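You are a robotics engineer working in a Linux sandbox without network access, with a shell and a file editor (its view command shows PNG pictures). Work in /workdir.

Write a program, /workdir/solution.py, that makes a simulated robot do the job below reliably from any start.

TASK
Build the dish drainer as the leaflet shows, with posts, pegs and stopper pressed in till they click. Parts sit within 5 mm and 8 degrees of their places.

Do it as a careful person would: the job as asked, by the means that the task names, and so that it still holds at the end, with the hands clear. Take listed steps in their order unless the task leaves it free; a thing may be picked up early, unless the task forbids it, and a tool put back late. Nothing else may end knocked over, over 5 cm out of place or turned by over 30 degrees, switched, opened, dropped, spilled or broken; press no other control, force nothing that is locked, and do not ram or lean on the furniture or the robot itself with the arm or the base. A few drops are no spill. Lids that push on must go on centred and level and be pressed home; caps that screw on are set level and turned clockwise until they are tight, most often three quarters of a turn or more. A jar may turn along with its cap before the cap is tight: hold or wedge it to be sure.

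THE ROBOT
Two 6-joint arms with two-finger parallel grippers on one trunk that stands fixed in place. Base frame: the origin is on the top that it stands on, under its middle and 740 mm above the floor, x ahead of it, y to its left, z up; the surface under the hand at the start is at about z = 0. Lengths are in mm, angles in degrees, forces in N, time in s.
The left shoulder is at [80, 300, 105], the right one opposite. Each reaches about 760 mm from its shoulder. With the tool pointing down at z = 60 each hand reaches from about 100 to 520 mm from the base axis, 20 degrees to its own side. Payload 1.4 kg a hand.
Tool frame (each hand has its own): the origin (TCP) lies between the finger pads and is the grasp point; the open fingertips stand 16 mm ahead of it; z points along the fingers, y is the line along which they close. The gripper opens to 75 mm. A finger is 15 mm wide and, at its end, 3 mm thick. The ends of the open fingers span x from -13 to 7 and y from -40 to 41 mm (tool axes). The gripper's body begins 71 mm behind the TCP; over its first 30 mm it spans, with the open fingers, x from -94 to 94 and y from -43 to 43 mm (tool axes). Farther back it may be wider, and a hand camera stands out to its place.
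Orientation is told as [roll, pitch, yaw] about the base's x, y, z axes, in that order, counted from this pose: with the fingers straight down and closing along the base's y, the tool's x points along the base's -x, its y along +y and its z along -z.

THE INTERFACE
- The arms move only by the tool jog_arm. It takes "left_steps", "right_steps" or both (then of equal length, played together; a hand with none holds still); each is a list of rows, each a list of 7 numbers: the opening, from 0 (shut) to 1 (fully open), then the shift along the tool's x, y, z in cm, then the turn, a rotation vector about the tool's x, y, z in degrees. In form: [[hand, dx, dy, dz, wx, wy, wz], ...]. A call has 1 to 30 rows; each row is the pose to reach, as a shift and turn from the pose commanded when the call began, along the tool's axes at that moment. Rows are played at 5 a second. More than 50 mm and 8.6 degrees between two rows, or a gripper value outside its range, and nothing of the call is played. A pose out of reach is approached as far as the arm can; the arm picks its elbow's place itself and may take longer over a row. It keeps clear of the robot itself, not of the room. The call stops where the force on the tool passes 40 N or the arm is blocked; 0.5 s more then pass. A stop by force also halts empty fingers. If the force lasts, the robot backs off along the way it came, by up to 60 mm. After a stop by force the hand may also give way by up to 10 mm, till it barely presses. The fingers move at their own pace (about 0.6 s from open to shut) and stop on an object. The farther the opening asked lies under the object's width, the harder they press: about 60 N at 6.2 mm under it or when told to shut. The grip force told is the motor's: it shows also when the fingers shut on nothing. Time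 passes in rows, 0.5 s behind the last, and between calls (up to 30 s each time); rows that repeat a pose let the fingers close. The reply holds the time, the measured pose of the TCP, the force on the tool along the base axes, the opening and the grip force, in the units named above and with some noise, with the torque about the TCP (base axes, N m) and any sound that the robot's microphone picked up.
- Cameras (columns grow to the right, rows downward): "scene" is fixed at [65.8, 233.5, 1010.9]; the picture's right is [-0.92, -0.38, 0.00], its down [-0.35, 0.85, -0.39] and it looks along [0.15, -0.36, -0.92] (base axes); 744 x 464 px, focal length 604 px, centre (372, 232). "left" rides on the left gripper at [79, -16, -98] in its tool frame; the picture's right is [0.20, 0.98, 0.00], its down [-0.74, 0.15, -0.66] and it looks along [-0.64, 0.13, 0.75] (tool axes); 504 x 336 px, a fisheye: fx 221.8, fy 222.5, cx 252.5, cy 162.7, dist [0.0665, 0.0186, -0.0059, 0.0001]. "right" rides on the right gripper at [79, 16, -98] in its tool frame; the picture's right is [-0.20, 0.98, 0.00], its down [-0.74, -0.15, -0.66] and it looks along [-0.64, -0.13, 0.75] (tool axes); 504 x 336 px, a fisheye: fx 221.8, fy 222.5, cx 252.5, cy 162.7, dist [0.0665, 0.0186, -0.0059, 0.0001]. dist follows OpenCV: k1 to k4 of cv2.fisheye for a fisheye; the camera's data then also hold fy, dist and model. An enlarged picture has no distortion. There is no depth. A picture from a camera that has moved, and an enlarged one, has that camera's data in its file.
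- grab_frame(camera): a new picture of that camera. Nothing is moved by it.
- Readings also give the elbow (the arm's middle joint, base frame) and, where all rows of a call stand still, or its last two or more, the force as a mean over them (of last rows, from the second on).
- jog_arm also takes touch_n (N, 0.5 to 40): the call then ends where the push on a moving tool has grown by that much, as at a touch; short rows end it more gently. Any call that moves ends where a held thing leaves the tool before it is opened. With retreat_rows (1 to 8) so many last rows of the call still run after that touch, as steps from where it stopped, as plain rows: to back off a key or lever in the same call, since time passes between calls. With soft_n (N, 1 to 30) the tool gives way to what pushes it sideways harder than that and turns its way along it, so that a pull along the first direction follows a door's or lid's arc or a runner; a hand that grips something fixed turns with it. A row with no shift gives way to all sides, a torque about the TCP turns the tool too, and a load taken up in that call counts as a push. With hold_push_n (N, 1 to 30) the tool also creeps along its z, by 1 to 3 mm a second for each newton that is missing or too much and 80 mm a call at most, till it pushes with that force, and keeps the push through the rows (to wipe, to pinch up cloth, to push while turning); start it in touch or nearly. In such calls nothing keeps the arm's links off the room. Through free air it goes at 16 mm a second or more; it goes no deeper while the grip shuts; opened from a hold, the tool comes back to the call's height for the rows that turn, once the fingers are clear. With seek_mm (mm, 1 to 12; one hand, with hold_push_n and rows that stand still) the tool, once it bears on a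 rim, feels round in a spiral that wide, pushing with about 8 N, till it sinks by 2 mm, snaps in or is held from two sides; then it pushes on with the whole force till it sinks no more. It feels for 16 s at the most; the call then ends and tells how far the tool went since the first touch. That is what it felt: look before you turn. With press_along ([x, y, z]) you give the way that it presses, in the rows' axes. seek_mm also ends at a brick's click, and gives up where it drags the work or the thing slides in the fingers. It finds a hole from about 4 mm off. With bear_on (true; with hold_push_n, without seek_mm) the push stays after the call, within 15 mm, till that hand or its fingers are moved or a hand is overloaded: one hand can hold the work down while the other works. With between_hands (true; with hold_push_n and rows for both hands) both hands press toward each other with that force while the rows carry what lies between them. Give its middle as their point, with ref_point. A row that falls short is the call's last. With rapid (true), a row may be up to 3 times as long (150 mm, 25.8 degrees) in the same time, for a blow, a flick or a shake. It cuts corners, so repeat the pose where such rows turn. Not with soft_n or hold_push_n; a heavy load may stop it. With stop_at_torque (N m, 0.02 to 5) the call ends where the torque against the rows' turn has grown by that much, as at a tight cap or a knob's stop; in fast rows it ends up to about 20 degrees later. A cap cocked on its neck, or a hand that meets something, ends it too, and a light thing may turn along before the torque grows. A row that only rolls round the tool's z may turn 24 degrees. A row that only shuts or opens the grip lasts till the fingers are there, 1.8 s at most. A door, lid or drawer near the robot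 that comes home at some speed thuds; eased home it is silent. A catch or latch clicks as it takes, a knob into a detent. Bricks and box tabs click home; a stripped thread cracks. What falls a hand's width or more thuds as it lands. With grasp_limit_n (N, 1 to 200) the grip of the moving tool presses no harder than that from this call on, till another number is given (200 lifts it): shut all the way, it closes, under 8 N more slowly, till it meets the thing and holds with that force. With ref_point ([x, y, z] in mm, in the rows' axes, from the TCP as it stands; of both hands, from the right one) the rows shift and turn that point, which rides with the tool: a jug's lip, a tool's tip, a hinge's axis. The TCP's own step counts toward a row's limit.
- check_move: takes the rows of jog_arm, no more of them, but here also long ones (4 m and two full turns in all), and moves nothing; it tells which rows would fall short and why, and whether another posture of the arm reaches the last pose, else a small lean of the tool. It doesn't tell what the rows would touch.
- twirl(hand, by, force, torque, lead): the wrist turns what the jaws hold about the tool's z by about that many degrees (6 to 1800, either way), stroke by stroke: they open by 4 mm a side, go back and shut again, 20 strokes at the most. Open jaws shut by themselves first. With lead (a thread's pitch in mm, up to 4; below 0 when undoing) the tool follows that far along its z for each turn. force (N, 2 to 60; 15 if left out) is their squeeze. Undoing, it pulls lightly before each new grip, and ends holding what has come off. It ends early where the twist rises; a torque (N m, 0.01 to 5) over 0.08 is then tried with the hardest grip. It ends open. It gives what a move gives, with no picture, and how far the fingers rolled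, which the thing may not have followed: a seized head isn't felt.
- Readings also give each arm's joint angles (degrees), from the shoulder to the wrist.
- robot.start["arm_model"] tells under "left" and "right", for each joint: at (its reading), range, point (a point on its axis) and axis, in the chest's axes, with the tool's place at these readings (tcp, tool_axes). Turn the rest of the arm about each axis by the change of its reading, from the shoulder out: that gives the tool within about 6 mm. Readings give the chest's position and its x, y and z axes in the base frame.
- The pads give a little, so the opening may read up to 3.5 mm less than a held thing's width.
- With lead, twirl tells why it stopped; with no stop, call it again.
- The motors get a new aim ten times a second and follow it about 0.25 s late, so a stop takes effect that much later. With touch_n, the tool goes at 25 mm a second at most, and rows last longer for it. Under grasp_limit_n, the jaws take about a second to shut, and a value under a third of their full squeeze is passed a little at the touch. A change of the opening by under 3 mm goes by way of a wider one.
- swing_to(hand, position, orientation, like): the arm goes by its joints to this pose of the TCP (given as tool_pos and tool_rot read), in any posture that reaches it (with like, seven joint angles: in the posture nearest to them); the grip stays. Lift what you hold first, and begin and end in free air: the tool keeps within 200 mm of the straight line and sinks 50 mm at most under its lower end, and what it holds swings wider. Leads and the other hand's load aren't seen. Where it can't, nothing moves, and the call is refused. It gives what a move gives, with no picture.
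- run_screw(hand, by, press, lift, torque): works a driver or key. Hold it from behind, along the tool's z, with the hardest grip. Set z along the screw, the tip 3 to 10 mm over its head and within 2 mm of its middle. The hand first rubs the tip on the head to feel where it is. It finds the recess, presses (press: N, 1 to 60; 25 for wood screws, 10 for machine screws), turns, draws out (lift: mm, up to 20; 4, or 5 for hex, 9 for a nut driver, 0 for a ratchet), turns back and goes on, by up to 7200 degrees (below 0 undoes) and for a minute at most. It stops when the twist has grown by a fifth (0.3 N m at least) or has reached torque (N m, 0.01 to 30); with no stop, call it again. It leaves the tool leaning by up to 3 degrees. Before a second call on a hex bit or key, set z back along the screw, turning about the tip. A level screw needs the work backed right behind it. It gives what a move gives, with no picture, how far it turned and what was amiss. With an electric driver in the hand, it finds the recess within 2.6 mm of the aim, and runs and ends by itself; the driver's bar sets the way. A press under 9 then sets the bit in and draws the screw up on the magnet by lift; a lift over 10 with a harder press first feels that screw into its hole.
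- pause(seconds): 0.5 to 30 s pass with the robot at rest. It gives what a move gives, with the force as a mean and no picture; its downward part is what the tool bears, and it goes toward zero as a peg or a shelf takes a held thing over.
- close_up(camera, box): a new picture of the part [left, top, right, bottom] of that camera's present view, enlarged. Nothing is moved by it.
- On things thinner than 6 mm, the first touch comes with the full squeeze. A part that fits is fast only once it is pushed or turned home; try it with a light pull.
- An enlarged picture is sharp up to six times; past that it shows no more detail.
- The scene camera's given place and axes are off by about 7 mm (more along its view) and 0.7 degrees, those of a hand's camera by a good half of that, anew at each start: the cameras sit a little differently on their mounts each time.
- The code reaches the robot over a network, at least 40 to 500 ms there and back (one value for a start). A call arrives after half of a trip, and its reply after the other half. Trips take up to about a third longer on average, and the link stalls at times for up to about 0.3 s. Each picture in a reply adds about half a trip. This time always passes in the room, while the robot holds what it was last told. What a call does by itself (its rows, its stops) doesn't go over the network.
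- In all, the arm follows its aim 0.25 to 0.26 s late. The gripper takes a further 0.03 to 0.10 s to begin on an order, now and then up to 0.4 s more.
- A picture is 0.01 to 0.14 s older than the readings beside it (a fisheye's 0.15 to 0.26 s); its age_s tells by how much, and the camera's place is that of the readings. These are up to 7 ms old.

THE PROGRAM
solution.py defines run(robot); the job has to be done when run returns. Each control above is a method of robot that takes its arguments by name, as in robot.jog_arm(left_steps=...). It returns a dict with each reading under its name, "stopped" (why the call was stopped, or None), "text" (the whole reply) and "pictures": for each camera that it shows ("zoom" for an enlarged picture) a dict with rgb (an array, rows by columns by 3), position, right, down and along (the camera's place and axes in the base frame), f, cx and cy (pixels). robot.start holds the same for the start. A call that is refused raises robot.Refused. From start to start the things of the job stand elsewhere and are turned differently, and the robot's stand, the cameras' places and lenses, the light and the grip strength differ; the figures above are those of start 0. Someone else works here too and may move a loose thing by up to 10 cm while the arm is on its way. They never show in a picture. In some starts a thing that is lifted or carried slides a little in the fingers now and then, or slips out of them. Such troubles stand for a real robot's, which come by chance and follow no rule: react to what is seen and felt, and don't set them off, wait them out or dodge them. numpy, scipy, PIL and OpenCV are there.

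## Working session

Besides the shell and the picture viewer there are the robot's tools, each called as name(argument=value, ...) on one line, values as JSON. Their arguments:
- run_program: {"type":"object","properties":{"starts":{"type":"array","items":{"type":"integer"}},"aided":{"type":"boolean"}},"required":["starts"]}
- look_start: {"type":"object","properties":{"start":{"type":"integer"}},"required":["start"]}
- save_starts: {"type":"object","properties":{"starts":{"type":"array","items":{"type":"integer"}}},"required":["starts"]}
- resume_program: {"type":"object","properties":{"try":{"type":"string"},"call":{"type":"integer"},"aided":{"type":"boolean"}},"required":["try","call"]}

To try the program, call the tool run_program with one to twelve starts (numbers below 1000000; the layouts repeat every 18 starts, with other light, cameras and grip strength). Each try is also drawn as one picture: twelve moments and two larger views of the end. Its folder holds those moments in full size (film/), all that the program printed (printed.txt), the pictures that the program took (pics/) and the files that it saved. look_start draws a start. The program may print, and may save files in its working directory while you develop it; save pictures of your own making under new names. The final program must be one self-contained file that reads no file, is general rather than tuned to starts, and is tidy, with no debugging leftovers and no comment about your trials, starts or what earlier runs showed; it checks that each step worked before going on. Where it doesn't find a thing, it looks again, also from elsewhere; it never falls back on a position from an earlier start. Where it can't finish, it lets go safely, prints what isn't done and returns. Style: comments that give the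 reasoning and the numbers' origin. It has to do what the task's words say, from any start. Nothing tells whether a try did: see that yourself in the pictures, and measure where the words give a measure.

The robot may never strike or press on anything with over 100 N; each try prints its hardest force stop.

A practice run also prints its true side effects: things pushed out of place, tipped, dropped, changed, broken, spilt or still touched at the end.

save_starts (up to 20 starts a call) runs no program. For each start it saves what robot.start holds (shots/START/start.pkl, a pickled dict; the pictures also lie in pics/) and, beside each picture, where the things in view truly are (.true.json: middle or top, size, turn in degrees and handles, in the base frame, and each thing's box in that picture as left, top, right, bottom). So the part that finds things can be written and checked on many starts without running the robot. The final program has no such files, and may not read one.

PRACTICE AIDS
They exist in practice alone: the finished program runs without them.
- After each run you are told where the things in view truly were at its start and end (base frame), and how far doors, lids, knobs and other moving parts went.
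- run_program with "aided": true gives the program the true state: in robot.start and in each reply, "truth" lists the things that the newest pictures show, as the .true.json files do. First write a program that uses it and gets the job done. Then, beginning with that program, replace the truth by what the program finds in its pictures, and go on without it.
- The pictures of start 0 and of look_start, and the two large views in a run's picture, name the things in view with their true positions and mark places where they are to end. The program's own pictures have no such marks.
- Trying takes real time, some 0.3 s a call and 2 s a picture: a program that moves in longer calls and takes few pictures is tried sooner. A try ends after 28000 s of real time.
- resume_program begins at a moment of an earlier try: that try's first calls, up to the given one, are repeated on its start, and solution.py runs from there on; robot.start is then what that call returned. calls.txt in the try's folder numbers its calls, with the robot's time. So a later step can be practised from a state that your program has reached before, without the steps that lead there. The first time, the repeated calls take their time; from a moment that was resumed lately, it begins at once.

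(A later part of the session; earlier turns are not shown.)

```bash
cd /workdir && cat src/g_plan.py
```

```text
# ---------------------------------------------------------------- planning

FAR = 40.0    # gaps wider than this don't matter
HOVER = 14.0  # a part arrives this far above its hole
# A rail is let go a little above its seat, since the fingertips reach almost to its underside.
EARLY = {'long rail': 1.0, 'short rail': 4.5}


def solid_gaps(balls, solids):
    gaps = np.full(len(balls), FAR)
    for T, half, r in solids:
        d = np.abs((balls[:, :3] - T[:3, 3]) @ T[:3, :3]) - half
        gaps = np.minimum(gaps, np.linalg.norm(np.maximum(d, 0), axis=1) + np.minimum(d.max(1), 0) - r - balls[:, 3])
    return gaps


def placed(kind, T):
    return [(T @ S, half, r) for S, half, r in SOLIDS[kind]]


class Room:
    """All that one arm has to keep clear of, as groups of solids."""

    def __init__(self, world, arm, but=(), other_arm=True):
        self.arm = arm
        things = [t for t in world.known() if t not in but and t.parent is not arm]
        other = world.other(arm)
        groups = [placed(t.kind, t.pose()) for t in things]
        groups += [MAST, FEET[other.name]]
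        if other_arm:
            groups.append([slab(b[:3], [b[3] + 15] * 3, b[3] + 15) for b in other.bulk(other.true_angles(), False)])
        else:  # wherever it is sent, its upper arm stands about here
            groups.append([rod(other.base + [0, 0, 100], other.base + [0, 0, 400], 125)])
        if world.jars:  # the jars, and beyond them the rest of that kit with its leaflet
            edge = min(jar[1] for jar in world.jars)
            groups += [placed('jar', flat(x, y)) for x, y, _ in world.jars]
            groups.append([slab((420, edge + 330, 0), (280, 300, 140)), slab((640, edge + 300, 0), (110, 300, 270))])
        if not world.leaflet.known:  # its foot is nowhere nearer than 480
            groups += [placed('leaflet', flat(480, y)) for y in (-400, 0, 400)]
        a, b = world.wall or np.array([(0, -440, 0), (1, -440, 0)])  # if unseen, as near as the arm's foot allows
        groups.append([slab(a - (0, 95, 0), (900, 100, 2000), 0, rz(math.degrees(math.atan2(*(b - a)[1::-1]))))])
        groups.append([slab((780, 0, 0), (100, 2000, 2000))])  # the back wall, nowhere nearer than 680
        self.groups = groups
        self.bounds = []
        for solids in groups:
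            reach = np.array([[T[:3, 3] + s * (np.abs(T[:3, :3]) @ half + r) for s in (-1, 1)] for T, half, r in solids])
            self.bounds.append((reach[:, 0].min(0) - FAR, reach[:, 1].max(0) + FAR))

    def gaps(self, q, opening, load=None):
        """For each posture: the gap to each group, to the arm's own foot and upper arm, and to the table."""
        hand, limbs = self.arm.balls(q, opening)
        frames = links(self.arm.base, q)
        if load is not None:
            hand = np.concatenate([hand, carried(frames[6], load)], 1)
        balls = np.concatenate([hand, limbs], 1).reshape(-1, 4)
        low, high = (balls[:, :3] - balls[:, 3:]).T, (balls[:, :3] + balls[:, 3:]).T
        columns = []
        for solids, (lo, hi) in zip(self.groups, self.bounds):
            near = np.flatnonzero((low[2] < hi[2]) & (high[0] > lo[0]) & (low[0] < hi[0]) & (high[1] > lo[1]) & (low[1] < hi[1]))
            gaps = np.full(len(balls), FAR)
            if len(near):
                gaps[near] = solid_gaps(balls[near], solids)
            columns.append(gaps.reshape(len(q), -1).min(1))
        columns.append(solid_gaps(hand.reshape(-1, 4), FEET[self.arm.name]).reshape(len(q), -1).min(1))
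        up = (hand[..., :3] - frames[1][:, None, :3, 3]) @ frames[1][:, :3, :3]
        up[..., 2] -= np.clip(up[..., 2], 0, UPPER)
        columns.append((np.linalg.norm(up, axis=-1) - hand[..., 3] - 42).min(1))
        columns.append((hand[..., 2] - hand[..., 3]).min(1) + 1.5)  # fingertips may graze the table
        return np.minimum(np.stack(columns, 1), FAR)

    def leeway(self, q):
        return leeway(q - self.arm.belief.x[self.arm.own[:6]])

    def route(self, start, goal, opening, load=None):
        """Joint angles from start to goal with the gap at each; straight if that is free, else over via points."""
        ends = np.array([start, goal])
        end_gaps = self.gaps(ends, opening, load).min(1)
        if end_gaps[1] < -2:
            log('  route blocked', np.round(self.gaps(ends, opening, load)[1]))  # dbg
            return None
        end_points = links(self.arm.base, ends)[6][:, :3, 3]

        def leg(a, b, step):
            q = np.linspace(a, b, int(sweep(self.arm.base, a, b) / step) + 2)
            gaps = self.gaps(q, opening, load).min(1)
            away = np.linalg.norm(links(self.arm.base, q)[6][:, None, :3, 3] - end_points, axis=-1)
            # Near an end that is itself tight, it is enough for the gap to grow.
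            return q, gaps, (gaps - np.minimum((end_gaps + 0.12 * away).min(1) - 1.5, 22)).min()

        rng = np.random.default_rng(0)
        tries = [[]]
        for k in range(400):  # raising the shoulder or the elbow lifts the hand
            size = math.radians(3 + k / 8)
            lifts = [-size * rng.uniform([0, -0.3, -0.5, 0, 0, 0], [0, 1.3, 1.3, 0, 0, 0])
                     + size * rng.normal(size=6) * [0.2, 0, 0, 0.4, 0.3, 0.5] * (k % 2) for _ in range(2)]
            shares = rng.uniform(0, 0.3, 2) * (k % 3 == 0)
            vias = [start + shares[0] * (goal - start) + lifts[0], goal + shares[1] * (start - goal) + lifts[1]]
            tries.append([np.clip(v, JOINT_LOW + 0.1, JOINT_HIGH - 0.1) for v in vias])
        best = None
        for vias in tries:
            stops = [start, *vias, goal]
            worst = 0.0
            for a, b in zip(stops, stops[1:]):
                worst = min(worst, leg(a, b, 14)[2])
                if best and worst <= best[0]:
                    break
            else:
                best = worst, stops
            if best[0] >= 0:
                break
        legs = [leg(a, b, 5)[:2] for a, b in zip(best[1], best[1][1:])]
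        least = min(gaps.min() for _, gaps in legs)
        log('  route', len(legs), round(best[0], 1), round(least, 1), end_gaps)  # dbg
        return legs if least > min(end_gaps.min() - 1.5, 6) else None


def sweep(base, a, b):
    """About how far, in mm, the hand's parts travel from posture a to b."""
    T = links(base, np.linspace(a, b, 4))[6]
    shift = np.linalg.norm(np.diff(T[:, :3, 3], axis=0), axis=1).sum()
    return max(shift, 160 * np.abs(b - a).max())


class Grasp:
    """The tool's pose in the part's frame, the part's width there, and how much less it is liked."""

    def __init__(self, kind, G, width, cost, spare=6.0):
        self.kind, self.G, self.width, self.cost = kind, G, width, cost
        self.opening = min(width + 2 * spare, 75.0)

    def moved(self, G):
        return Grasp(self.kind, G, self.width, self.cost, (self.opening - self.width) / 2)

    @cached_property
    def back(self):
        """How far back along its axis the open hand is clear of the part by more than it may be off."""
        balls = finger_balls(self.opening)
        balls = np.vstack([balls, balls * [1, 0, 1, 1]])
        return next((d for d in range(30, 90, 6)
                     if solid_gaps(carried(self.G @ pose((0, 0, -d)), balls), SOLIDS[self.kind]).min() > 10), 90)

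    @cached_property
    def balls(self):
        """The hand, open and shut, in the part's frame. Its big parts get a margin."""
        palm = palm_balls(self.opening, 0) + [0, 0, 0, 10]
        return carried(self.G, np.vstack([finger_balls(self.opening), finger_balls(self.width), palm]))


def rail_grasps(kind, step, leans, width, height, turn):
    """Across a rail that is that wide and high as it lies, with the fingertips 3 mm short of the table."""
    hole, found = TIPS[kind][0, 0], []
    for x in np.linspace(4 - hole, hole - 4, int(2 * hole / step) + 1):
        for lean in leans:
            z = 3 + 16 * math.cos(math.radians(lean)) + 6 * abs(math.sin(math.radians(lean))) - height / 2
            # Near the middle, an error in the hand's turn counts least; the camera sees 80 mm to its side.
            cost = (lean / 30) ** 2 + (x / 75) ** 2 + 0.7 * soft(x + hole, 70, 100) + abs(turn) / 30
            found.append(Grasp(kind, pose((x, 0, RAIL / 2), rx(turn)) @ tool_pose((0, 0, z), 0, lean), width, cost, 4.0))
    return found


def upright_grasps(kind):
    found = []
    if kind in PLUGGED:
        # Height, width there, and a cost for the grips at the very top, which are for tight places.
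        spots = {'post': [(44, 16, 0)], 'peg': [(50, 15.7, 0), (68, 15, 0), (86, 14.5, 0)],
                 'stopper': [(35, 14.4, 0), (41, 14.4, 2), (46, 14.4, 5)]}[kind]
        found = [Grasp(kind, tool_pose((0, 0, height), 0, lean), width, cost + ((lean - 12) / 18) ** 2, 4 if cost else 6)
                 for height, width, cost in spots for lean in (-20, -10, 0, 5, 10, 20, 28, 35, 42, 50)]
    elif kind == 'hoop':  # across the top bar, about which the hand may also roll
        for y, z, rolls in ((0, 74, (0, 15, -15, 30, -30, 42, -42)), (-30, 69, (0,)), (30, 69, (0,))):
            found += [Grasp(kind, pose((0, y, z), ry(roll)) @ tool_pose((0, 0, 0), 90, lean), 10,
                            ((lean - 5) / 25) ** 2 + (roll / 25) ** 2 + abs(y) / 30, 4.5)
                      for roll in rolls for lean in (-30, -15, 0, 10, 20, 30, 40)]
    elif kind == 'cup':  # round the whole cup, or pinching one wall
        for yaw, half in ((0, 27), (90, 23)):
            for lean in (-30, -15, 0, 12, 24, 35, 45):
                cost = ((lean - 8) / 25) ** 2
                found.append(Grasp(kind, tool_pose((0, 0, 74), yaw, lean), 2 * half, cost))
                found += [Grasp(kind, flat(0, 0, yaw) @ tool_pose((0, s * (half - 1.5), 79), 0, lean), 2.5, cost + 1.5, 7)
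                          for s in (1, -1)]
    else:
        found = rail_grasps(kind, 14, (-30, -15, 0, 12, 24, 35, 45), 18, RAIL, 0)
    return found


def lying_grasps(kind):
    """Grasps for a part that has toppled. The other hand then has to take it over."""
    if kind in RAILS:
        return [g for turn in (90, -90) for g in rail_grasps(kind, 39, (-25, 0, 25), RAIL, 18, turn)]
    # Where on the part, the hand's heading, the width there, and how high that spot lies above the table.
    spots = {'stopper': [((0, 0, 4), 0, 10, 11), ((0, 0, 30), 0, 14.4, 7.5)],
             'post': [((0, 0, z), 0, width, 8) for z, width in ((5, 10), (24, 16), (43, 16), (72, 8.2))],
             'peg': [((0, 0, z), 0, width, 7.5) for z, width in ((24, 16.7), (55, 15.5), (88, 14.4))],
             'hoop': [((0, y, z), 0, 10, 5.5) for y in (LEG, -LEG) for z in (25, 45)],
             'cup': [((0, 0, z), yaw, width, 20) for z in (18, 50) for yaw, width in ((0, 51), (90, 43))]}[kind]
    found = []
    for at, yaw, width, height in spots:
        for slant in (-30, -15, 0, 15, 30):
            reach = min((height - 1 - 6 * abs(math.sin(math.radians(slant)))) / math.cos(math.radians(slant)), 16)
            found += [Grasp(kind, tool_pose(at, yaw, side * (90 + slant)) @ pose((0, 0, reach - 16)), width,
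                            3 + (slant / 25) ** 2, 5) for side in (1, -1)]
    if kind == 'hoop':
        found += [Grasp(kind, pose((0, 0, 75.5), ry(roll)) @ tool_pose((0, 0, 12.5), 90, lean), 10, 3.5, 5)
                  for roll in (90, -90) for lean in (-15, 0, 15)]
    if kind == 'cup':  # upside down
        found += [Grasp(kind, tool_pose((0, 0, 8), yaw, 180 + slant), width, 3 + (slant / 25) ** 2)
                  for yaw, width in ((0, 50), (90, 42)) for slant in (-30, -15, 0, 15, 30)]
    return found


@cache
def grasps(kind):
    return upright_grasps(kind) + lying_grasps(kind)


def spins(kind, step=15):
    """The turns after which a part looks the same."""
    return np.array([flat(0, 0, a) for a in range(0, 360, step if kind in PLUGGED else 180)])


def crowding(gaps, ease):
    """A cost for gaps under 10 mm. The last column is the table, which fingertips may come close to."""
    blocked = (gaps.min(1) < 0.5 - ease) | (gaps[:, -1] < -2.5)
    eased = gaps + np.eye(gaps.shape[1])[-1] * 7
    return np.where(blocked, np.inf, 6 * (np.maximum(1 - eased / 10, 0) ** 2).sum(1))


def rate(world, arm, part, T, options, lift, ease=0.0):
    """For each grasp: the cost of handling the part at pose T, and the best of its spins.

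    All shapes have a few mm of margin; `ease` gives up that much of it, and some of the joints' leeway.
    """
    turns, bold = spins(part.kind), min(ease, 3)
    room = Room(world, arm, [part], other_arm=False)
    costs = np.full((len(options), len(turns)), np.inf)
    own = placed(part.kind, T)
    for k, grasp in enumerate(options):
        at, balls = T @ turns @ grasp.G, carried(T @ turns, grasp.balls[grasp.balls[:, 3] < 12])
        ok = np.flatnonzero((at[:, 2, 2] < -0.55) & ((balls[..., 2] - balls[..., 3]).min(1) > -1 - bold))
        if not len(ok):
            continue
        steps = [at @ pose((0, 0, -share * grasp.back)) for share in (0, 0.5, 1)] + [raised(at, lift / 2), raised(at, lift)]
        q = angles(arm.base, np.array(steps))
        room_left = room.leeway(q).min(0)
        ok = ok[room_left[ok] > 4 - bold]
        if not len(ok):
            continue
        cost = 3 * soft(room_left[ok], 18, 4) ** 2 + ((q[0, ok, 4:] / [0.8, 1.6]) ** 2).sum(1)
        empty = q[:3, ok].reshape(-1, 6)
        itself = solid_gaps(arm.balls(empty, grasp.opening)[0].reshape(-1, 4), own).reshape(3, len(ok), -1).min((0, 2))
        gaps = np.vstack([room.gaps(empty, grasp.opening), room.gaps(q[3:, ok].reshape(-1, 6), grasp.width)])
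        cost += crowding(gaps.reshape(5, len(ok), -1).min(0), ease)
        costs[k, ok] = np.where(itself > 1 - bold, cost, np.inf)
    return costs.min(1), turns[costs.argmin(1)]


def lift_of(part):
    """How far a part has to rise to be clear of its hole, or of what it rests on."""
    return 12 + (DEPTH[part.kind] if part.parent or part.astray else 10)


def rate_putting(world, arm, part, seat, options, ease=0.0):
    early = EARLY.get(part.kind, 0.0)
    return rate(world, arm, part, raised(world.tray.pose() @ seat, early), options, DEPTH[part.kind] + HOVER - early, ease)


def ball_gap(A, B):
    return (cdist(A[:, :3], B[:, :3]) - A[:, 3:] - B[:, 3]).min()


def sharing(first, second):
    """For each spin of the second grasp: the cost of having both hands on the part."""
    gaps = np.array([ball_gap(first.balls, B) for B in carried(spins(first.kind, 45), second.balls)])
    return np.where(gaps > 1, 10 + 8 * soft(gaps, 14, 0) ** 2, np.inf)


@cache
def sharing_table(kind):
    options = grasps(kind)
    table = np.full((len(options),) * 2, np.inf)
    for i, j in zip(*np.triu_indices(len(options), 1)):
        table[i, j] = table[j, i] = sharing(options[i], options[j]).min()
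    return table


def onward(world, arm, part, seat, handovers, ease):
    """For each grasp in this arm: the cost of getting the part into its seat with up to so many handovers."""
    options = grasps(part.kind)
    costs = rate_putting(world, arm, part, seat, options, ease)[0]
    if handovers:
        later = onward(world, world.other(arm), part, seat, handovers - 1, ease)
        costs = np.minimum(costs, (sharing_table(part.kind) + later).min(1))
    return costs + [grasp.cost for grasp in options]


class Plan:
    """One arm takes a part; `spin` turns the part's frame to the grasp's. In a handover, the giver has a posture too."""

    def __init__(self, cost, part, arm, grasp, spin, giving=None):
        self.cost, self.part, self.arm, self.grasp, self.spin, self.giving = cost, part, arm, grasp, spin, giving
        self.back = grasp.back if giving is None else grasp.back + 25


def plan_picking(world, part, seat, handovers, ease, tried):
    """The cheapest way over both arms and all grasps to pick up a part for that seat, or None.

    `tried` counts how often each arm and grasp has been planned for that seat; repeats cost more.
    """
    best, options = None, grasps(part.kind)
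    for arm in world.arms.values():
        total, turns = rate(world, arm, part, part.pose(), options, lift_of(part), ease)
        if np.isfinite(total).any():
            total += onward(world, arm, part, seat, handovers, ease) + [1.5 * tried.count((arm, g)) for g in options]
            k = int(total.argmin())
            if np.isfinite(total[k]) and (best is None or total[k] < best.cost):
                best = Plan(float(total[k]), part, arm, options[k], turns[k])
    return best


def meeting_place(world, giver, held, grasp, spin):
    """A plan for the other arm to take the giver's part with that grasp, somewhere in the air; or None."""
    taker, part, n = world.other(giver), giver.held, 6000
    rng = np.random.default_rng(0)
    T = np.tile(np.eye(4), (n, 1, 1))
    T[:, :3, :3], T[:, :3, 3] = Rotation.random(n, rng).as_matrix(), rng.uniform((220, -120, 150), (380, 120, 300), (n, 3))
    back = pose((0, 0, -grasp.back - 25))
    moves = [(arm, angles(arm.base, np.array([T @ G, T @ G @ back])), Room(world, arm, [part], False))
             for arm, G in ((giver, held.G), (taker, spin @ grasp.G))]
    room_left = np.min([room.leeway(q).min(0) for _, q, room in moves], 0)
    # Low and near the robot, a part that falls does least harm.
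    cost = 3 * soft(room_left, 45, 8) ** 2 + T[:, 2, 3] / 150 + T[:, 0, 3] / 150
    for k in np.argsort(np.where(room_left > 8, cost, np.inf))[:min(80, (room_left > 8).sum())]:
        giving, (taking, waiting) = moves[0][1][0, k], moves[1][1][:, k]
        if (all(room.gaps(q[:, k], 60, arm.load()).min() > 25 for arm, q, room in moves)
                and ball_gap(np.vstack(taker.balls(waiting, grasp.opening)), giver.bulk(giving, False)) > 19
                and ball_gap(taker.balls(taking, grasp.opening)[1], giver.bulk(giving)) > 25
                and ball_gap(giver.balls(giving, held.opening)[1], taker.bulk(taking)) > 25):
            return Plan(float(cost[k]), part, taker, grasp, spin, giving)
    return None


def plan_handover(world, giver, held, seat):
    """How the other arm takes over the giver's part so that it gets nearer to its seat, or None."""
    part = giver.held
    options, turns = grasps(part.kind), spins(part.kind, 45)
    shared = np.array([sharing(held, grasp) for grasp in options])
    for ease in (0.0, 3.0):
        total = shared + onward(world, world.other(giver), part, seat, 1, ease)[:, None]
        for k in np.argsort(total, axis=None)[:min(30, np.isfinite(total).sum())]:
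            plan = meeting_place(world, giver, held, options[k // len(turns)], turns[k % len(turns)])
            if plan:
                return plan
    return None


def plan_unloading(world, arm, standing):
    """A tool pose that brings the held part down to just above an empty piece of the table, or None.

    With `standing` the part is upright there; else it comes down as it is held.
    """
    spots = GRID[::10, ::10].reshape(-1, 2)
    spots = spots[(spots[:, 0] > 110) & (spots[:, 1] < world.left_edge() - 70) & (np.linalg.norm(spots - arm.base[:2], axis=1) < 520)]
    facing = np.array([flat(*p, math.degrees(math.atan2(*(p - arm.base[:2])[::-1]))) for p in spots])
    if standing:
        holds = [flat(0, 0, turn) @ inv(arm.held.relative()) for turn in range(0, 360, 20)]
    else:
        holds = [tool_pose((0, 0, 0), turn, lean) for lean in (0, 20) for turn in range(-90, 91, 30)]
    balls, room, best = np.vstack([arm.load(), finger_balls(arm.opening)]), Room(world, arm, other_arm=False), (-9, None)
    for hold in holds:
        down = carried(hold, balls)
        T = facing @ raised(hold, 1.5 - (down[:, 2] - down[:, 3]).min())
        q = angles(arm.base, np.array([T, raised(T, 50)]))
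        ok = np.flatnonzero(room.leeway(q).min(0) > 8)
        if len(ok):
            gaps = room.gaps(q[:, ok].reshape(-1, 6), arm.opening + 14, arm.load())[:, :-1].reshape(2, len(ok), -1).min((0, 2))
            # Roomy, at a handy reach, and towards the middle, where both arms get at it.
            merit = (gaps - np.abs(spots[ok, 1]) / 100 - np.abs(np.linalg.norm(spots[ok] - arm.base[:2], axis=1) - 340) / 15
                     - 3 * (q[0, ok, 4:] ** 2).sum(1))
            merit[gaps < 4] = -np.inf
            best = max(best, (merit.max(), T[ok[merit.argmax()]]), key=lambda option: option[0])
    return best[1]


def vantage(world, arm, point, seed, distance, unlike=None):
    """A posture from which the hand's camera has the point in plain view, with its cost; or None.

    It looks past the other arm if that one is at work, and from another side than a camera at `unlike`.
    """
    rng, n = np.random.default_rng(seed), 5000
    other = world.other(arm)
    slant, far = np.radians(rng.uniform(0, 65 if other.held else 50, n)), distance * rng.uniform(0.75, 1.3, n)
    looks = Rotation.from_euler('ZYZ', np.c_[rng.uniform(0, 2 * np.pi, n), np.pi - slant,
                                             rng.uniform(0, 2 * np.pi, n)]).as_matrix()
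    C = np.tile(np.eye(4), (n, 1, 1))
    C[:, :3, 3] = point - looks[:, :, 2] * far[:, None]
    C[:, :3, :3] = looks @ rx(-19)  # the clear part of the picture lies 19 degrees above its middle
    T = C @ inv(arm.camera.local)
    q = angles(arm.base, T)
    room = Room(world, arm, other_arm=bool(other.held))
    cost = ((slant / 0.45) ** 2 + ((far / distance - 1) / 0.25) ** 2 + ((q[:, 4:] / [0.7, 2.0]) ** 2).sum(1)
            + 0.4 * np.abs(q - arm.q).max(1) + 4 * soft(-arm.side * T[:, 1, 3], 0, 150) + rng.uniform(0, 0.5, n))
    if unlike is not None:
        cost += 8 * soft(looks[:, :, 2] @ unit(point - unlike), 0.6, 0.95)
    # At 150 mm the fingers pass over all that may stand unseen on the table.
    ok = np.flatnonzero((room.leeway(q) > 6) & (T[:, 2, 3] > 150) & (T[:, 0, 3] < 480))
    if other.held:
        balls = np.vstack(other.balls(other.true_angles(), other.opening))
        along = np.maximum((point - balls[:, :3]) @ looks[ok, :, 2].T, 0)
        aside = np.sqrt(np.maximum(((point - balls[:, :3]) ** 2).sum(1)[:, None] - along ** 2, 0))
        ok = ok[(aside - balls[:, 3:] > 6 + 0.08 * along).all(0)]
    ok = ok[np.argsort(cost[ok])[:150]]
    if len(ok):
        ok = ok[room.gaps(q[ok], 75).min(1) > 35]
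    return (float(cost[ok[0]]), q[ok[0]]) if len(ok) else None


def arm_gap(a, qa, b, qb):
    """The least gap between arm a in each of its postures and arm b in any of its own."""
    return np.array([ball_gap(A, b.bulk(qb).reshape(-1, 4)) for A in a.bulk(qa)])


def parking(world, arm, heading=None, other=None, postures=None):
    """A high, drawn-in posture near that heading which leaves the other arm room for its postures."""
    q = np.radians([[h, shoulder, elbow, 92, 0, 0] for h in range(-90, 91, 10) for shoulder, elbow in ((-24, 106), (-10, 90))])
    want = 0.5 * (arm.q[0] + 0.3 * arm.side) if heading is None else math.radians(heading)
    gaps = Room(world, arm, other_arm=False).gaps(q, 75, arm.load()).min(1)
    cost = np.abs(q[:, 0] - want) + 10 * soft(gaps, 35, 0) ** 2
    if other:
        cost += 10 * soft(arm_gap(arm, q, other, postures), 120, 0) ** 2
    return q[cost.argmin()]
```

```bash
cd /workdir && cat src/i_look.py
```

```text
# ---------------------------------------------------------------- looking

NUDGED = spread((1.5, 1.5, 0.1), (0.05, 0.05, 0.5))  # how far a thing shifts as it is worked on
STRAYED = spread((7, 7, 2), (0.5, 0.5, 4))           # how far round its place a picture is searched
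GRIPPED = spread((0.9, 0.4, 1.1), (2.0, 0.6, 0.6))   # a part in the fingers, in the tool's axes
SLID = spread((4, 1, 5), (3, 8, 2))                  # the same, if it has slid


def in_hand(cov, part):
    """A covariance along the tool's axes, for the part that the tool holds."""
    return moved_to(cov, inv(part.relative()))


class Lookout:
    """Takes pictures, moves the hands' cameras to good views, and keeps the belief up to date."""

    def __init__(self, robot):
        self.robot, self.world = robot, World(robot.start)
        self.hands = {name: Hand(robot, self.world, name) for name in BASES}
        self.views = 0  # seeds the choice of views, so that a second look comes from elsewhere

    def other(self, hand):
        return next(h for h in self.hands.values() if h is not hand)

    def go(self, hand, q):
        """Travels to a posture. The other arm steps out of the way, unless it holds something."""
        arm, other = hand.arm, self.other(hand)
        way = np.linspace(arm.true_angles(), q, 5)
        if not other.arm.held and arm_gap(other.arm, other.arm.true_angles()[None], arm, way)[0] < 70:
            other.travel(parking(self.world, other.arm, None, arm, way), rest=0)
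        hand.travel(q)

    def draw_near(self, hand, goal, thing):
        """Travels to the tool pose goal() by that thing; if that is tight for what is known, with a look from above first."""
        arm = hand.arm
        q = angles(arm.base, goal())
        doubt = self.world.doubt(arm, q, thing)
        room = Room(self.world, arm, other_arm=False).gaps(q[None], max(hand.grip, arm.opening), arm.load()).min()
        log(' near', round(doubt, 1), round(room, 1))  # dbg
        if room < 4 * doubt - 3:
            self.go(hand, lifted(arm.base, q, 45))
            self.correct(self.look(hand.name))
        self.go(hand, angles(arm.base, goal()))

    def look(self, camera):
        pic = self.robot.grab_frame(camera=camera)['pictures'][camera]
        arm = self.world.arms.get(camera)
        if arm:  # the arm may have crept on since its last reading
            arm.absorb(View.placed(pic) @ inv(arm.camera.local))
        shot = Shot(self.world, camera, pic)
        keep(self, shot, pic)  # dbg
        return shot

    def zoom(self, shot, point, size):
        """A close-up of a picture just taken, which shows `size` mm round that point."""
        half = max(size * shot.view.f[0] / np.linalg.norm(point - shot.pose()[:3, 3]), 35)
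        middle = np.clip(shot.pixels(point), half, [shot.view.w - half, shot.view.h - half])
        box = [int(v) for v in np.r_[middle - half, middle + half]]
        pic = self.robot.close_up(camera=shot.name, box=box)['pictures']['zoom']
        close = Shot(self.world, shot.name, pic, shot)
        keep(self, close, pic)  # dbg
        return close

    def view(self, point, distance=380.0, hands=None, unlike=None):
        """A picture of that point from whichever free hand gets the better view; None if neither gets there."""
        self.views += 1
        options = [(vantage(self.world, hand.arm, point, self.views, distance, unlike), hand)
                   for hand in hands or self.hands.values() if not hand.arm.held]
        for _, q, hand in sorted([(*found, hand) for found, hand in options if found], key=lambda option: option[0]):
            try:
                self.go(hand, q)
                if hand.grip < 75:  # out of the picture's middle
                    hand.fingers(75.0)
                return self.look(hand.name)
            except Trouble:
                log(' view failed', sys.exc_info()[1])  # dbg
                continue
        return None

    def observe(self, shot, thing, wider=None, along=(), least=0.45):
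        """Corrects the belief by the thing's edges; `wider` is how far it may have strayed meanwhile."""
        world = self.world
        fit = world.match(shot, thing, along=along)
        if wider is not None and (fit.share < 0.75 or thing.kind in RAILS):
            other = world.match(shot, thing, wider, along)
            # A rail that has shifted lengthwise still matches in all but its ends.
            needed = 0.05 if thing.kind in RAILS else 0.12
            if other.share > max(fit.share + needed, least) and other.count > fit.count + 3 and other.surprise < 20:
                log('  WIDER', thing.kind, round(fit.share, 2), fit.count)  # dbg
                thing.loosen(wider)
                fit = other
        before = inv(shot.pose()) @ thing.pose()  # dbg
        if fit.shows(least):
            world.accept(shot, thing, fit)
        log('  see', shot.name, thing.kind, round(fit.share, 2), fit.count, twist(before, fit.T) * [1, 1, 1, 57, 57, 57], thing.pose()[:3, 3], fit.shows(least))  # dbg
        return fit

    def observe_loose(self, shot, thing, least=0.45):
        """The same for a thing on the table, with what stands in it."""
        wider = level(TUMBLED if thing.astray else STRAYED, thing.pose())
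        return self.observe(shot, thing, wider, self.world.standing_in(thing), least)

    def in_sight(self, shot, thing):
        corners = np.vstack(thing.shape.pieces)
        return shot.shows(apply(thing.pose(), np.vstack([corners, (corners + corners.mean(0)) / 2]))).mean()

    def landmarks(self, shot, least):
        """The things on the table of which the picture should show that share."""
        return [t for t in self.world.loose() if t.known and t is not self.world.leaflet and self.in_sight(shot, t) > least]

    def correct(self, shot, but=None):
        """Corrects the camera's arm, and the things, by all that is in sight."""
        for thing in self.landmarks(shot, 0.4):
            if thing is not but:
                self.observe(shot, thing, along=self.world.standing_in(thing), least=0.5)

    def review(self, shot, but=(), reach=2000.0):
        """Notices which of the things within reach of the camera have been moved."""
        for thing in self.landmarks(shot, 0.6):
            if thing not in but and gap(thing.pose(), shot.pose())[0] < reach:
                fit = self.world.match(shot, thing, along=self.world.standing_in(thing))
                if fit.share < 0.6: log('  review', shot.name, thing.kind, round(fit.share, 2), fit.total)  # dbg
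                if fit.share < 0.45 and self.observe_loose(shot, thing, 0.6).denies():
                    log('  LOST', thing.kind)  # dbg
                    thing.lose()

    def missing(self):
        return [t for t in self.world.loose() if not t.known and not t.given_up]

    def take_stock(self, shot):
        """Corrects the known things by this picture, and looks for the others in it."""
        world, failed = self.world, set()
        self.correct(shot)
        find_jars(world, shot)
        for thing in self.missing():
            # The leaflet is found by the tray, and its pictures could pass for the smaller parts.
            needs = {'leaflet': world.tray, 'stopper': world.leaflet, 'short rail': world.leaflet}.get(thing.kind)
            if needs not in self.missing() and thing.kind not in failed and not search(world, shot, thing):
                failed.add(thing.kind)
        show(self, shot)  # dbg

    def overview(self, scene=None):
        """A scene picture of the whole table: the arms step aside twice."""
        for headings in ((40, 70), (-10, -50)):
            for hand, heading in zip(self.hands.values(), headings):
                hand.travel(parking(self.world, hand.arm, heading), rest=0)
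            shot = self.look('scene')
            scene = shot.fill_from(scene) if scene else shot
        return scene

    def least_seen(self, sought, doubt):
        """The middle of the piece of table where the sought thing most likely is, given what was seen of each."""
        world, x, y = self.world, GRID[..., 0], GRID[..., 1]
        free = (x > -40) & (x < 560) & (y > world.right_edge() + 10) & (y < min([jar[1] for jar in world.jars] + [380]))
        likely = 0.02 + (sought.last is not None and np.exp(-((GRID - sought.last[:2, 3]) ** 2).sum(-1) / 150 ** 2))
        things = [] if sought.astray else world.known()  # a dropped part may lie on other things
        solids = FEET['left'] + FEET['right'] + MAST + [s for t in things for s in placed(t.kind, t.pose())]
        free[free] = solid_gaps(np.c_[GRID[free], np.full(free.sum(), 10.0), np.zeros(free.sum())], solids) > 5
        blurred = cv2.GaussianBlur(doubt * free * likely, (0, 0), 40 / CELL)
        return np.r_[GRID[np.unravel_index((blurred * free).argmax(), x.shape)], 10]

    def look_round(self, scene):
        """Takes stock in a scene picture, then looks from above at hints, or where least was seen, till nothing is missing."""
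        world, doubt, shot = self.world, np.ones(GRID.shape[:2]), scene
        for turn in range(20):
            if shot:
                strays = [t for t in self.missing() if t.astray]
                self.take_stock(shot)
                close = 1.0 if shot is scene else np.linalg.norm(GRID - shot.pose()[:2, 3], axis=-1) < 330
                doubt *= 1 - (0.6 if strays else 0.9) * close * from_above(shot, unexplained(world, shot), 10)
                for part in strays:
                    if part.known and part.parent is None:
                        self.confirm(part, shot.pose()[:3, 3])
            world.leaflet.given_up |= turn == 8  # it is then kept clear of wherever it could be
            if not self.missing():
                return
            sought = max(self.missing(), key=lambda t: t.hint[0])
            if sought.hint[1] is not None and turn % 3 != 2:
                at, sought.hint = sought.hint[1], (0.0, None)
            else:
                at = self.least_seen(sought, doubt)
            log(' look at', at, [t.kind for t in self.missing()])  # dbg
            doubt *= 1 - 0.6 * (np.linalg.norm(GRID - at[:2], axis=-1) < 70)
            shot = self.view(at, 280.0 if sought.astray else 380.0)
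        lost = self.missing()
        for thing in lost:
            thing.given_up = True
        raise Trouble('not found: ' + ', '.join(t.kind for t in lost))

    def confirm(self, part, first):
        """A second view, from another side than `first`, tells how high a stray part lies."""
        shot = self.view(apply(part.pose(), np.vstack(part.shape.pieces)).mean(0), 280.0, unlike=first)
        if shot:
            if self.observe_loose(shot, part).denies():
                part.lose()
            show(self, shot)  # dbg

    def survey(self):
        world = self.world
        for name in BASES:
            world.calibrate(Shot(world, name, self.robot.start['pictures'][name]))
        scene = Shot(world, 'scene', self.robot.start['pictures']['scene'])
        find_wall(world, scene)
        for hand in self.hands.values():  # up, before anything is known of what stands round the hands
            hand.rise(190)
        scene = self.overview(scene)
        find_wall(world, scene)
        self.look_round(scene)
        # Each arm's errors are learnt from a safe height before it goes down.
        for name, thing in (('left', world.holder), ('right', world.tray)):
            shot = self.view(thing.pose()[:3, 3] - [30, 0, 0], hands=[self.hands[name]])
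            if shot:
                self.take_stock(shot)
```

```bash
cd /workdir && cat src/j_job.py tmp/harness.py
```

```text
# ---------------------------------------------------------------- setting a part in

class Insertion:
    """Brings the part that a hand holds over its seat, aims by eye, and lowers it."""

    def __init__(self, job, hand, seat):
        self.job, self.hand, self.seat = job, hand, seat
        self.arm, self.part, self.tray = hand.arm, hand.arm.held, job.world.tray
        self.kind, self.depth = self.part.kind, DEPTH[self.part.kind]
        self.helper = None  # the other hand, once its camera watches too

    def at(self, height):
        """The tool's pose with the part that high above its seat."""
        return raised(self.tray.pose() @ self.seat, height) @ inv(self.part.relative())

    def misses(self):
        """Where each of the part's feet or holes is, seen from its place."""
        return apply(inv(self.tray.pose() @ self.seat) @ self.part.pose(), TIPS[self.kind]) - TIPS[self.kind]

    def height(self):
        return self.misses()[:, 2].max()

    def doubt(self):
        """By how many mm the sideways misses are unsure."""
        belief, tray, part = self.job.world.belief, self.tray, self.part
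        _, J = belief.slope(lambda x: inv(tray.pose(x)) @ part.pose(x), np.union1d(tray.own, part.unknowns()), belief.x)
        return max(math.sqrt(np.trace(moved_to(J @ belief.P @ J.T, pose(-tip))[:2, :2])) for tip in TIPS[self.kind])

    def watched(self):
        """The points for a second camera: a part's foot, or a rail's ends, the one far from its own camera first."""
        tips = apply(self.part.pose(), TIPS[self.kind])
        if self.kind not in RAILS:
            return [tips.mean(0)]
        return sorted(tips, key=lambda tip: -np.linalg.norm(tip - self.arm.camera.pose()[:3, 3]))

    def hover(self):
        hand = self.hand
        hand.grasp = hand.grasp.moved(inv(self.part.relative()))
        costs, turns = rate_putting(self.job.world, self.arm, self.part, self.seat, [hand.grasp], ease=3.0)
        log(' put cost', costs)  # dbg
        if not np.isfinite(costs[0]):
            raise Trouble('no room to set in the ' + self.kind)
        self.seat = self.seat @ turns[0]
        self.job.draw_near(hand, lambda: self.at(self.depth + HOVER), self.tray)

    def measure(self, shot, load=True, close=False):
        """Measures the tray and, with `load`, the held part."""
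        job, tray = self.job, self.tray
        pins = [post for post in job.world.all('post') if post.home and self.kind in RAILS]
        if job.observe(shot, tray, None if close else STRAYED, pins, 0.4).denies() and shot.arm is self.arm:
            tray.lose()
            raise Trouble('the tray has been moved')
        if load:
            job.observe(shot, self.part, in_hand(SLID, self.part) if shot.arm is self.arm else None, least=0.4)
        show(job, shot)  # dbg

    def measure_above(self):
        """A rail's ends stick out from under the hand, so the scene camera's close-ups can show them."""
        scene = self.job.look('scene')
        for point in self.watched():
            if scene.shows(point + ring(14, 0, 8)).mean() > 0.6:
                self.measure(self.job.zoom(scene, point, 60), close=True)
        log(' above', np.round(self.misses(), 1).tolist(), round(self.doubt(), 2))  # dbg

    def measure_aside(self):
        """One camera is unsure along its line of sight; the other hand's looks across that line."""
        job, other, point = self.job, self.job.other(self.hand), self.watched()[0]
        if self.helper:
            shot = job.look(other.name)
        else:
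            own = self.arm.camera.pose()[:3, 3]
            shot = job.view(point, 280.0, [other], own) or job.view(point, 420.0, [other], own)
        if shot:
            self.helper = other
            self.measure(shot, self.kind in RAILS)
            self.measure(job.zoom(shot, point, 55), close=True)
        log(' aside', np.round(self.misses(), 1).tolist(), round(self.doubt(), 2), bool(shot))  # dbg

    def aim(self):
        """Comes down to 4 mm over the rim, again and again till the camera finds it well within the catch."""
        for turn in range(4):
            self.hand.approach(self.at(self.depth + HOVER), self.at(self.depth + 4))
            log(' aim ', np.round(self.misses(), 1).tolist())  # dbg
            # So near the dark hole, the part's own outline is misleading.
            self.measure(self.job.look(self.hand.name), load=False)
            log(' tips', np.round(self.misses(), 1).tolist(), round(self.doubt(), 2))  # dbg
            if np.linalg.norm(self.misses()[:, :2], axis=1).max() < (0.6 + 0.1 * turn) * CATCH[self.kind]:
                break

    def press(self, feel):
        """Pushes a plug, a hoop or a cup in; tells whether it is home."""
        hand, clicks, plugged = self.hand, self.hand.clicks, self.kind in PLUGGED

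        def home():
            return hand.clicks > clicks if plugged else self.height() < 4

        def on_rim():
            return not home() and self.height() > self.depth - 5

        hand.push(5, 11)  # lightly at first: a hard push on the rim bends the wrist aside and drags the tray
        log(' pushed', np.round(self.misses(), 1).tolist(), hand.force(), home())  # dbg
        if feel and on_rim() and self.kind != 'cup':  # a cup would twist in the fingers
            hand.push(8, 10, seek_mm=5)
            log(' sought', np.round(self.misses(), 1).tolist(), hand.force(), home())  # dbg
        for force in (20, 28, 30) if plugged else (8,):
            if not home() and not on_rim():
                hand.push(force, 5)
        return home()

    def thread(self):
        """Lowers a rail onto its two pins; tells whether both went in.

        An end that rests on its pin makes too little force to be felt, so the cameras check.
        """
        self.hand.sink(self.misses()[:, 2].mean() - (self.depth - 12))
        self.arm.set_slack([0.3, 0.3, 0.3, 1.2, 1.2, 1.0])
        self.measure(self.job.look(self.hand.name))
        self.measure_above()
        if self.helper:
            self.measure(self.job.look(self.helper.name))
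        misses = self.misses()
        log(' half', np.round(misses, 1).tolist(), self.hand.force())  # dbg
        self.arm.set_slack(Arm.SLACK)
        entered = misses[:, 2].max() < self.depth - 6 and np.abs(misses[:, :2]).max() < 5
        if entered and misses[:, 2].min() > EARLY[self.kind] + 1:
            self.hand.sink(misses[:, 2].min() - EARLY[self.kind])
        return entered

    def release(self):
        job, hand, part = self.job, self.hand, self.part
        back = hand.grasp.moved(inv(part.relative())).back
        hand.let_go()
        part.put(self.tray, self.seat, CLICKED if self.kind in PLUGGED else IN_HOLE[self.kind])
        part.home = True
        if self.kind not in RAILS:
            hand.anchor()
        hand.line(self.arm.pose() @ pose((0, 0, -back)), rest=0 if self.kind in PLUGGED else 4)
        self.tray.loosen(NUDGED)
        if self.kind not in PLUGGED:  # a click is proof enough
            shot = job.look(hand.name)
            job.observe(shot, self.tray, STRAYED, least=0.4)
            job.verify(shot, part)
            show(job, shot)  # dbg

    def run(self):
        hand, part = self.hand, self.part
        self.hover()
        for attempt in range(4):
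            self.tray.loosen(NUDGED)
            part.loosen(in_hand(0.3 * GRIPPED, part))
            self.measure(self.job.look(hand.name))
            log(' tips', np.round(self.misses(), 1).tolist(), round(self.doubt(), 2))  # dbg
            if self.kind in RAILS:
                self.measure_above()
            if attempt or self.doubt() > 0.6 * CATCH[self.kind]:
                self.measure_aside()
            shift, turn = gap(hand.grasp.G, inv(part.relative()))
            if shift > 8 or turn > 6:  # it has slid, so the hand needs another posture
                self.hover()
                self.measure(self.job.look(hand.name), load=False)
            self.aim()
            home = self.thread() if self.kind in RAILS else self.press(feel=attempt > 0)
            log(' in', np.round(self.misses(), 1).tolist(), hand.force(), home)  # dbg
            if home:
                return self.release()
            hand.anchor()
            hand.line(raised(self.arm.pose(), self.depth + HOVER - min(self.misses()[:, 2].min(), self.depth - 6)))
        raise Trouble('the %s does not go in' % self.kind)


# ---------------------------------------------------------------- the job

class Job(Lookout):
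    def loaded(self):
        return next((hand for hand in self.hands.values() if hand.arm.held), None)

    def verify(self, shot, part):
        if self.observe(shot, part, least=0.4).denies():
            part.lose()
            raise Trouble('the %s is not in its seat' % part.kind)

    def sight(self, hand, part):
        """Measures a part that stands in front of the hand, and what it stands in."""
        shot, board = self.look(hand.name), part.parent
        if isinstance(board, Arm):
            self.correct(shot)
            part.loosen(spread(2.5, 1.0))  # the two arms' errors don't cancel
            self.observe(shot, part, spread(7, 4))
            show(self, shot)  # dbg
            return
        if board:
            board.loosen(NUDGED)
            if self.observe_loose(shot, board, 0.4).denies():
                board.lose()
                raise Trouble('the %s has been moved' % board.kind)
            fit = self.observe(shot, part)
        else:
            self.correct(shot, but=part)
            part.loosen(level(NUDGED, part.pose()))
            fit = self.observe_loose(shot, part)
        self.review(shot, [part, board], 300)
        show(self, shot)  # dbg
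        if not fit.shows():
            part.lose()
        if self.missing():
            raise Trouble('not where it was: ' + ', '.join(t.kind for t in self.missing()))

    def take(self, plan):
        """Picks a part up, or takes it over from the other hand."""
        part, grasp, arm, back = plan.part, plan.grasp, plan.arm, plan.back
        hand, giver = self.hands[arm.name], self.loaded()
        log('PLAN', part.kind, arm.name, round(plan.cost, 1), grasp.G[:3, 3], grasp.G[:3, 2], part.pose()[:3, 3], part.pose()[:3, 2], 'HANDOVER' if giver else '')  # dbg

        def at(short=0.0):
            return part.pose() @ plan.spin @ grasp.G @ pose((0, 0, -short))

        if giver:
            self.go(giver, plan.giving)
            shot = self.look(giver.name)
            self.correct(shot)
            self.observe(shot, part, in_hand(SLID, part), least=0.4)
            show(self, shot)  # dbg
        hand.grip = grasp.opening
        self.draw_near(hand, lambda: at(back), part)
        for _ in range(3):
            self.sight(hand, part)
            log(' pre', twist(arm.pose(), at(back)) * [1, 1, 1, 57, 57, 57])  # dbg
            shift, turn = gap(arm.pose(), at(back))
            if shift < 7 and turn < 3:
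                break
            hand.line(at(back))
        for turn in range(3):
            hand.approach(at(back - 2), at())
            off = twist(arm.pose(), at())
            log(' at', off * [1, 1, 1, 57, 57, 57], hand.force())  # dbg
            if np.abs(off[:3] / [2.5, 1.6, 2.0]).max() < 1 + 0.3 * turn:
                break
        lift = lift_of(part)
        hand.fingers(0.0)
        off = twist(arm.pose(), at())
        log(' shut', arm.opening, off * [1, 1, 1, 57, 57, 57], hand.force())  # dbg
        if not max(grasp.width - 5, 0.6) < arm.opening < grasp.width + 3:  # the pads give by up to 3.5 mm
            hand.fingers(max(grasp.opening, min(arm.opening + 8, 75)))
            hand.line(at(back), rest=0)
            if not giver:
                part.lose()
            raise Trouble('the fingers missed the ' + part.kind)
        # The pads centre and square what they grip; only a hoop can swing round its tube.
        held = nudged(np.eye(4), off * [1, 0, 1, part.kind == 'hoop', 1, 0]) @ inv(grasp.G)
        part.put(arm, held, moved_to(GRIPPED + 0.15 * SLID * bool(giver or part.astray), inv(held)))
        arm.held, hand.grasp = part, grasp
        if giver:
            giver.let_go()
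            giver.line(giver.arm.pose() @ pose((0, 0, -giver.grasp.back - 20)), rest=0)
        else:
            hand.line(raised(arm.pose(), lift), rest=0)

    def choose(self, kind, seat, tried):
        """A plan for one of the parts of that kind: a stray one first, else the first of a row."""
        world = self.world
        parts = [p for p in world.all(kind) if p.known and not p.home]
        loose = [p for p in parts if p.parent in (None, world.tray)]
        if world.occupant(world.tray, seat):  # it has to come out and be pressed in properly
            parts = loose = [world.occupant(world.tray, seat)]
        rows = [([p], 0, 0.0) for p in parts if p not in loose]
        for group, handovers, ease in [(loose, 0, 0.0), (loose, 2, 0.0), *rows, (parts, 2, 0.0), (parts, 2, 3.0), (parts, 2, 7.0)]:
            plans = [plan_picking(world, p, seat, handovers, ease, tried) for p in group]
            if any(plans):
                plan = min(filter(None, plans), key=lambda option: option.cost)
                tried.append((plan.arm, plan.grasp))
                return plan
        raise Trouble('no way to take the ' + kind)

    def regrasp(self, seat, tried):
        """Stands the held part on the table or passes it from hand to hand, till it is held so that it can be set in."""
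        stood = False
        for _ in range(4):
            hand = self.loaded()
            arm, part = hand.arm, hand.arm.held
            held = hand.grasp.moved(inv(part.relative()))
            if np.isfinite(rate_putting(self.world, arm, part, seat, [held], ease=3.0)[0][0]):
                return
            if not stood and self.set_down(standing=True):
                stood, plan = True, self.choose(part.kind, seat, tried)
            else:
                plan = plan_handover(self.world, arm, held, seat)
            if plan is None:
                raise Trouble('no way to hand over the ' + part.kind)
            self.take(plan)

    def set_down(self, standing):
        """Leaves the held part on an empty piece of the table; tells whether there was a way to."""
        hand = self.loaded()
        arm, part = hand.arm, hand.arm.held
        if standing and part.kind not in STEADY or plan_unloading(self.world, arm, standing) is None:
            return False
        shot = self.look(hand.name)
        self.observe(shot, part, in_hand(SLID, part), least=0.4)
        T = plan_unloading(self.world, arm, standing)
        if T is None:
            return False
        log('SET DOWN', standing, T[:3, 3], T[:3, 2])  # dbg
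        self.go(hand, angles(arm.base, raised(T, 50)))
        self.correct(self.look(hand.name))
        hand.approach(raised(T, 25), T)
        there, back = part.pose(), hand.grasp.moved(inv(part.relative())).back
        hand.let_go()
        if standing:
            part.put(None, flat(*there[:2, 3], yaw_of(there)), 4 * NUDGED)
        else:
            part.lose()
        hand.line(arm.pose() @ pose((0, 0, -back)), rest=0)
        return True

    def unload(self):
        if self.loaded() and not (self.set_down(standing=True) or self.set_down(standing=False)):
            raise Trouble('no room to put down the ' + self.loaded().arm.held.kind)

    def mount(self, kind, seat):
        """Gets a part of that kind into that seat, and starts over from what it sees whenever a step fails."""
        tried, failures = [], 0  # failures counts those with the part in the hand
        for attempt in range(7):
            try:
                if attempt:
                    for hand in self.hands.values():
                        hand.withdraw()
                if failures >= 2:
                    self.unload()
                shot = self.look('scene')
                self.review(shot)
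                show(self, shot)  # dbg
                if self.missing():
                    for hand in self.hands.values():
                        hand.rise(190)
                    self.look_round(self.overview())
                if self.loaded() and self.loaded().arm.held.kind != kind:
                    self.unload()
                    continue
                if self.world.done(seat) or not self.world.tray.known:
                    return
                if not self.loaded():
                    self.take(self.choose(kind, seat, tried))
                self.regrasp(seat, tried)
                return Insertion(self, self.loaded(), seat).run()
            except Trouble as why:
                print('%s: %s' % (kind, why))
                log('TROUBLE', why); mark(self, 'trouble')  # dbg
                failures = failures + 1 if self.loaded() else 0

    def inspect(self):
        """Looks from above whether the parts that sit loosely are still in their seats."""
        world = self.world
        shot = self.view(apply(world.tray.pose(), (0, 0, 50)), 340.0)
        if shot and self.observe_loose(shot, world.tray).shows():
            for part in world.standing_in(world.tray):
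                if part.kind not in PLUGGED and self.observe(shot, part, least=0.4).denies():
                    part.lose()
            show(self, shot)  # dbg

    def open_seats(self):
        return [(kind, seat) for kind, seat in SEATS if not self.world.done(seat)]

    def build(self):
        """The leaflet's steps in their order; then once more for what the inspection finds amiss."""
        carriers = {'long rail': ['post'], 'short rail': ['post', 'long rail']}
        for _ in range(2):
            for thing in self.world.things:
                thing.given_up &= thing is self.world.leaflet
            for kind, seat in self.open_seats():
                if self.world.tray.given_up:
                    raise Trouble('there is no tray')
                if not any(other in carriers.get(kind, []) for other, _ in self.open_seats()):
                    self.mount(kind, seat)
                    mark(self, 'done %d %s' % ([s is seat or gap(s, seat)[0] < 1 for _, s in SEATS].index(True), kind))  # dbg
            if self.world.tray.known:
                self.inspect()
            if not self.open_seats():
                break

    def finish(self):
        """Leaves the hands empty and well above the work."""
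        if self.loaded():
            self.loaded().withdraw()
            self.unload()
        for hand in self.hands.values():
            hand.rise(190)


def run(robot):
    job = Job(robot)
    for step in (job.survey, job.build, job.finish):
        try:
            step()
        except Trouble as why:
            print('Stopped:', why)
    undone = [kind for kind, _ in job.open_seats()]
    print('Not mounted: ' + ', '.join(undone) if undone else 'The dish drainer is built.')


# ---- development harness (not in the final program)
import pickle, sys, types, os, time, io
np.set_printoptions(precision=2, suppress=True, linewidth=220)
_mod = types.ModuleType('sol'); sys.modules['sol'] = _mod
for _k, _v in list(globals().items()):
    if isinstance(_v, type) and _v.__module__ == __name__: _v.__module__ = 'sol'; setattr(_mod, _k, _v)
LOG = []; N = dict(calls=0, shots=0, t0=time.time(), f=None)
def log(*a):
    if N['f'] is None: N['f'] = open('log.txt', 'w')
    print('[%d %.0f]' % (N['calls'], time.time() - N['t0']), *a, file=N['f'], flush=True)
class P(pickle.Pickler):
    def persistent_id(self, o):
        if isinstance(o, Spy): return 'robot'
        if isinstance(o, Shape):
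            for k, v in SHAPES.items():
                if v is o: return k
class U(pickle.Unpickler):
    robot = None
    def persistent_load(self, k): return U.robot if k == 'robot' else SHAPES[k]
def dump(o, path):
    with open(path, 'wb') as f: P(f).dump(o)
def undump(path): return U(open(path, 'rb')).load()
class Spy:
    def __init__(s, robot): s.r = robot; s.start = robot.start; s.Refused = robot.Refused; s.rec = []
    def __getattr__(s, k):
        f = getattr(s.r, k)
        def g(**a):
            N['calls'] += 1; t = time.time(); r = f(**a)
            s.rec.append((N['calls'], k, a, {x: y for x, y in r.items() if x != 'pictures'}, time.time() - t))
            if k == 'jog_arm' and (len(a) > 1 or r['stopped']): log('  text', {x: y for x, y in a.items() if 'steps' not in x}, '|', brief(r['text']))
            return r
        return g
def brief(text):
    return ' / '.join(l for l in text.split('\n') if not l.startswith(('left_', 'right_', 'chest', 't:', 'left joints', 'right joints')))[:600]
def keep(job, shot, pic):
    N['shots'] += 1; shot.no = N['calls']; os.makedirs('st', exist_ok=True)
    b = job.world.belief; full = b.P; b.P = full.astype(np.float32)
    small = {**pic, 'rgb': cv2.imencode('.jpg', np.asarray(pic['rgb']), [1, 98, cv2.IMWRITE_JPEG_SAMPLING_FACTOR, cv2.IMWRITE_JPEG_SAMPLING_FACTOR_444])[1]}
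    if KEEP: dump((job.world, shot.name, small, shot.view.gain, shot.aim), 'st/shot%04d.pkl' % N['calls'])
    b.P = full
def show(job, shot):
    if KEEP: cv2.imwrite('st/fit%04d.jpg' % shot.no, draw(job.world, shot, 2)[..., ::-1], [1, 70])
def mark(job, name):
    os.makedirs('st', exist_ok=True); log('MARK', name); dump(job, 'st/job%04d.pkl' % N['calls'])
def overlay(view,body,T,others=(),blocked=None,s=2,img=None,col=None):
    X,tan,kind=edge_points(view,body,T,others,blocked)
    if img is None: img=cv2.resize(view.rgb,None,fx=s,fy=s,interpolation=cv2.INTER_CUBIC)
    if len(X)==0: return img
    uv,n=edge_pixels(view,T,X,tan); off,p=find_edges(view,uv,n,kind,2)
    for a,o,pp in zip(uv,off,p):
        c=col or ((0,255,0) if abs(o)<0.9 and pp>0.03 else (255,0,0))
        cv2.circle(img,tuple(np.round(((a+0.5)*s-0.5)*16).astype(int)),12,c,-1,cv2.LINE_AA,4)
    return img
def draw(world,shot,s=1):
    im=cv2.resize(np.ascontiguousarray(shot.view.rgb),None,fx=s,fy=s,interpolation=cv2.INTER_CUBIC); back=inv(shot.pose())
    for t in world.known():
        T=back@t.pose()
        if T[2,3]>10: overlay(shot.view,Body(t.shape),T,world.hiding(shot,T,extent(t.shape),[t]),shot.blocked,s,im)
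    for j in world.jars:
        cv2.polylines(im,[(shot.pixels(ring(28,j[2],at=j[:2]))*s).astype(np.int32)],True,(255,255,0))
    if world.wall: cv2.polylines(im,[(shot.pixels(np.linspace(2*world.wall[0]-world.wall[1],1.5*world.wall[1]-.5*world.wall[0],20))*s).astype(np.int32)],False,(255,255,0))
    return im
KEEP = True
whole_job = run
def run(robot):
    spy = Spy(robot); U.robot = spy
    try: main(spy)
    except Exception:
        import traceback; log(traceback.format_exc()); print(traceback.format_exc()[-600:])
    finally: pickle.dump(spy.rec, open('rec.pkl', 'wb'))
```

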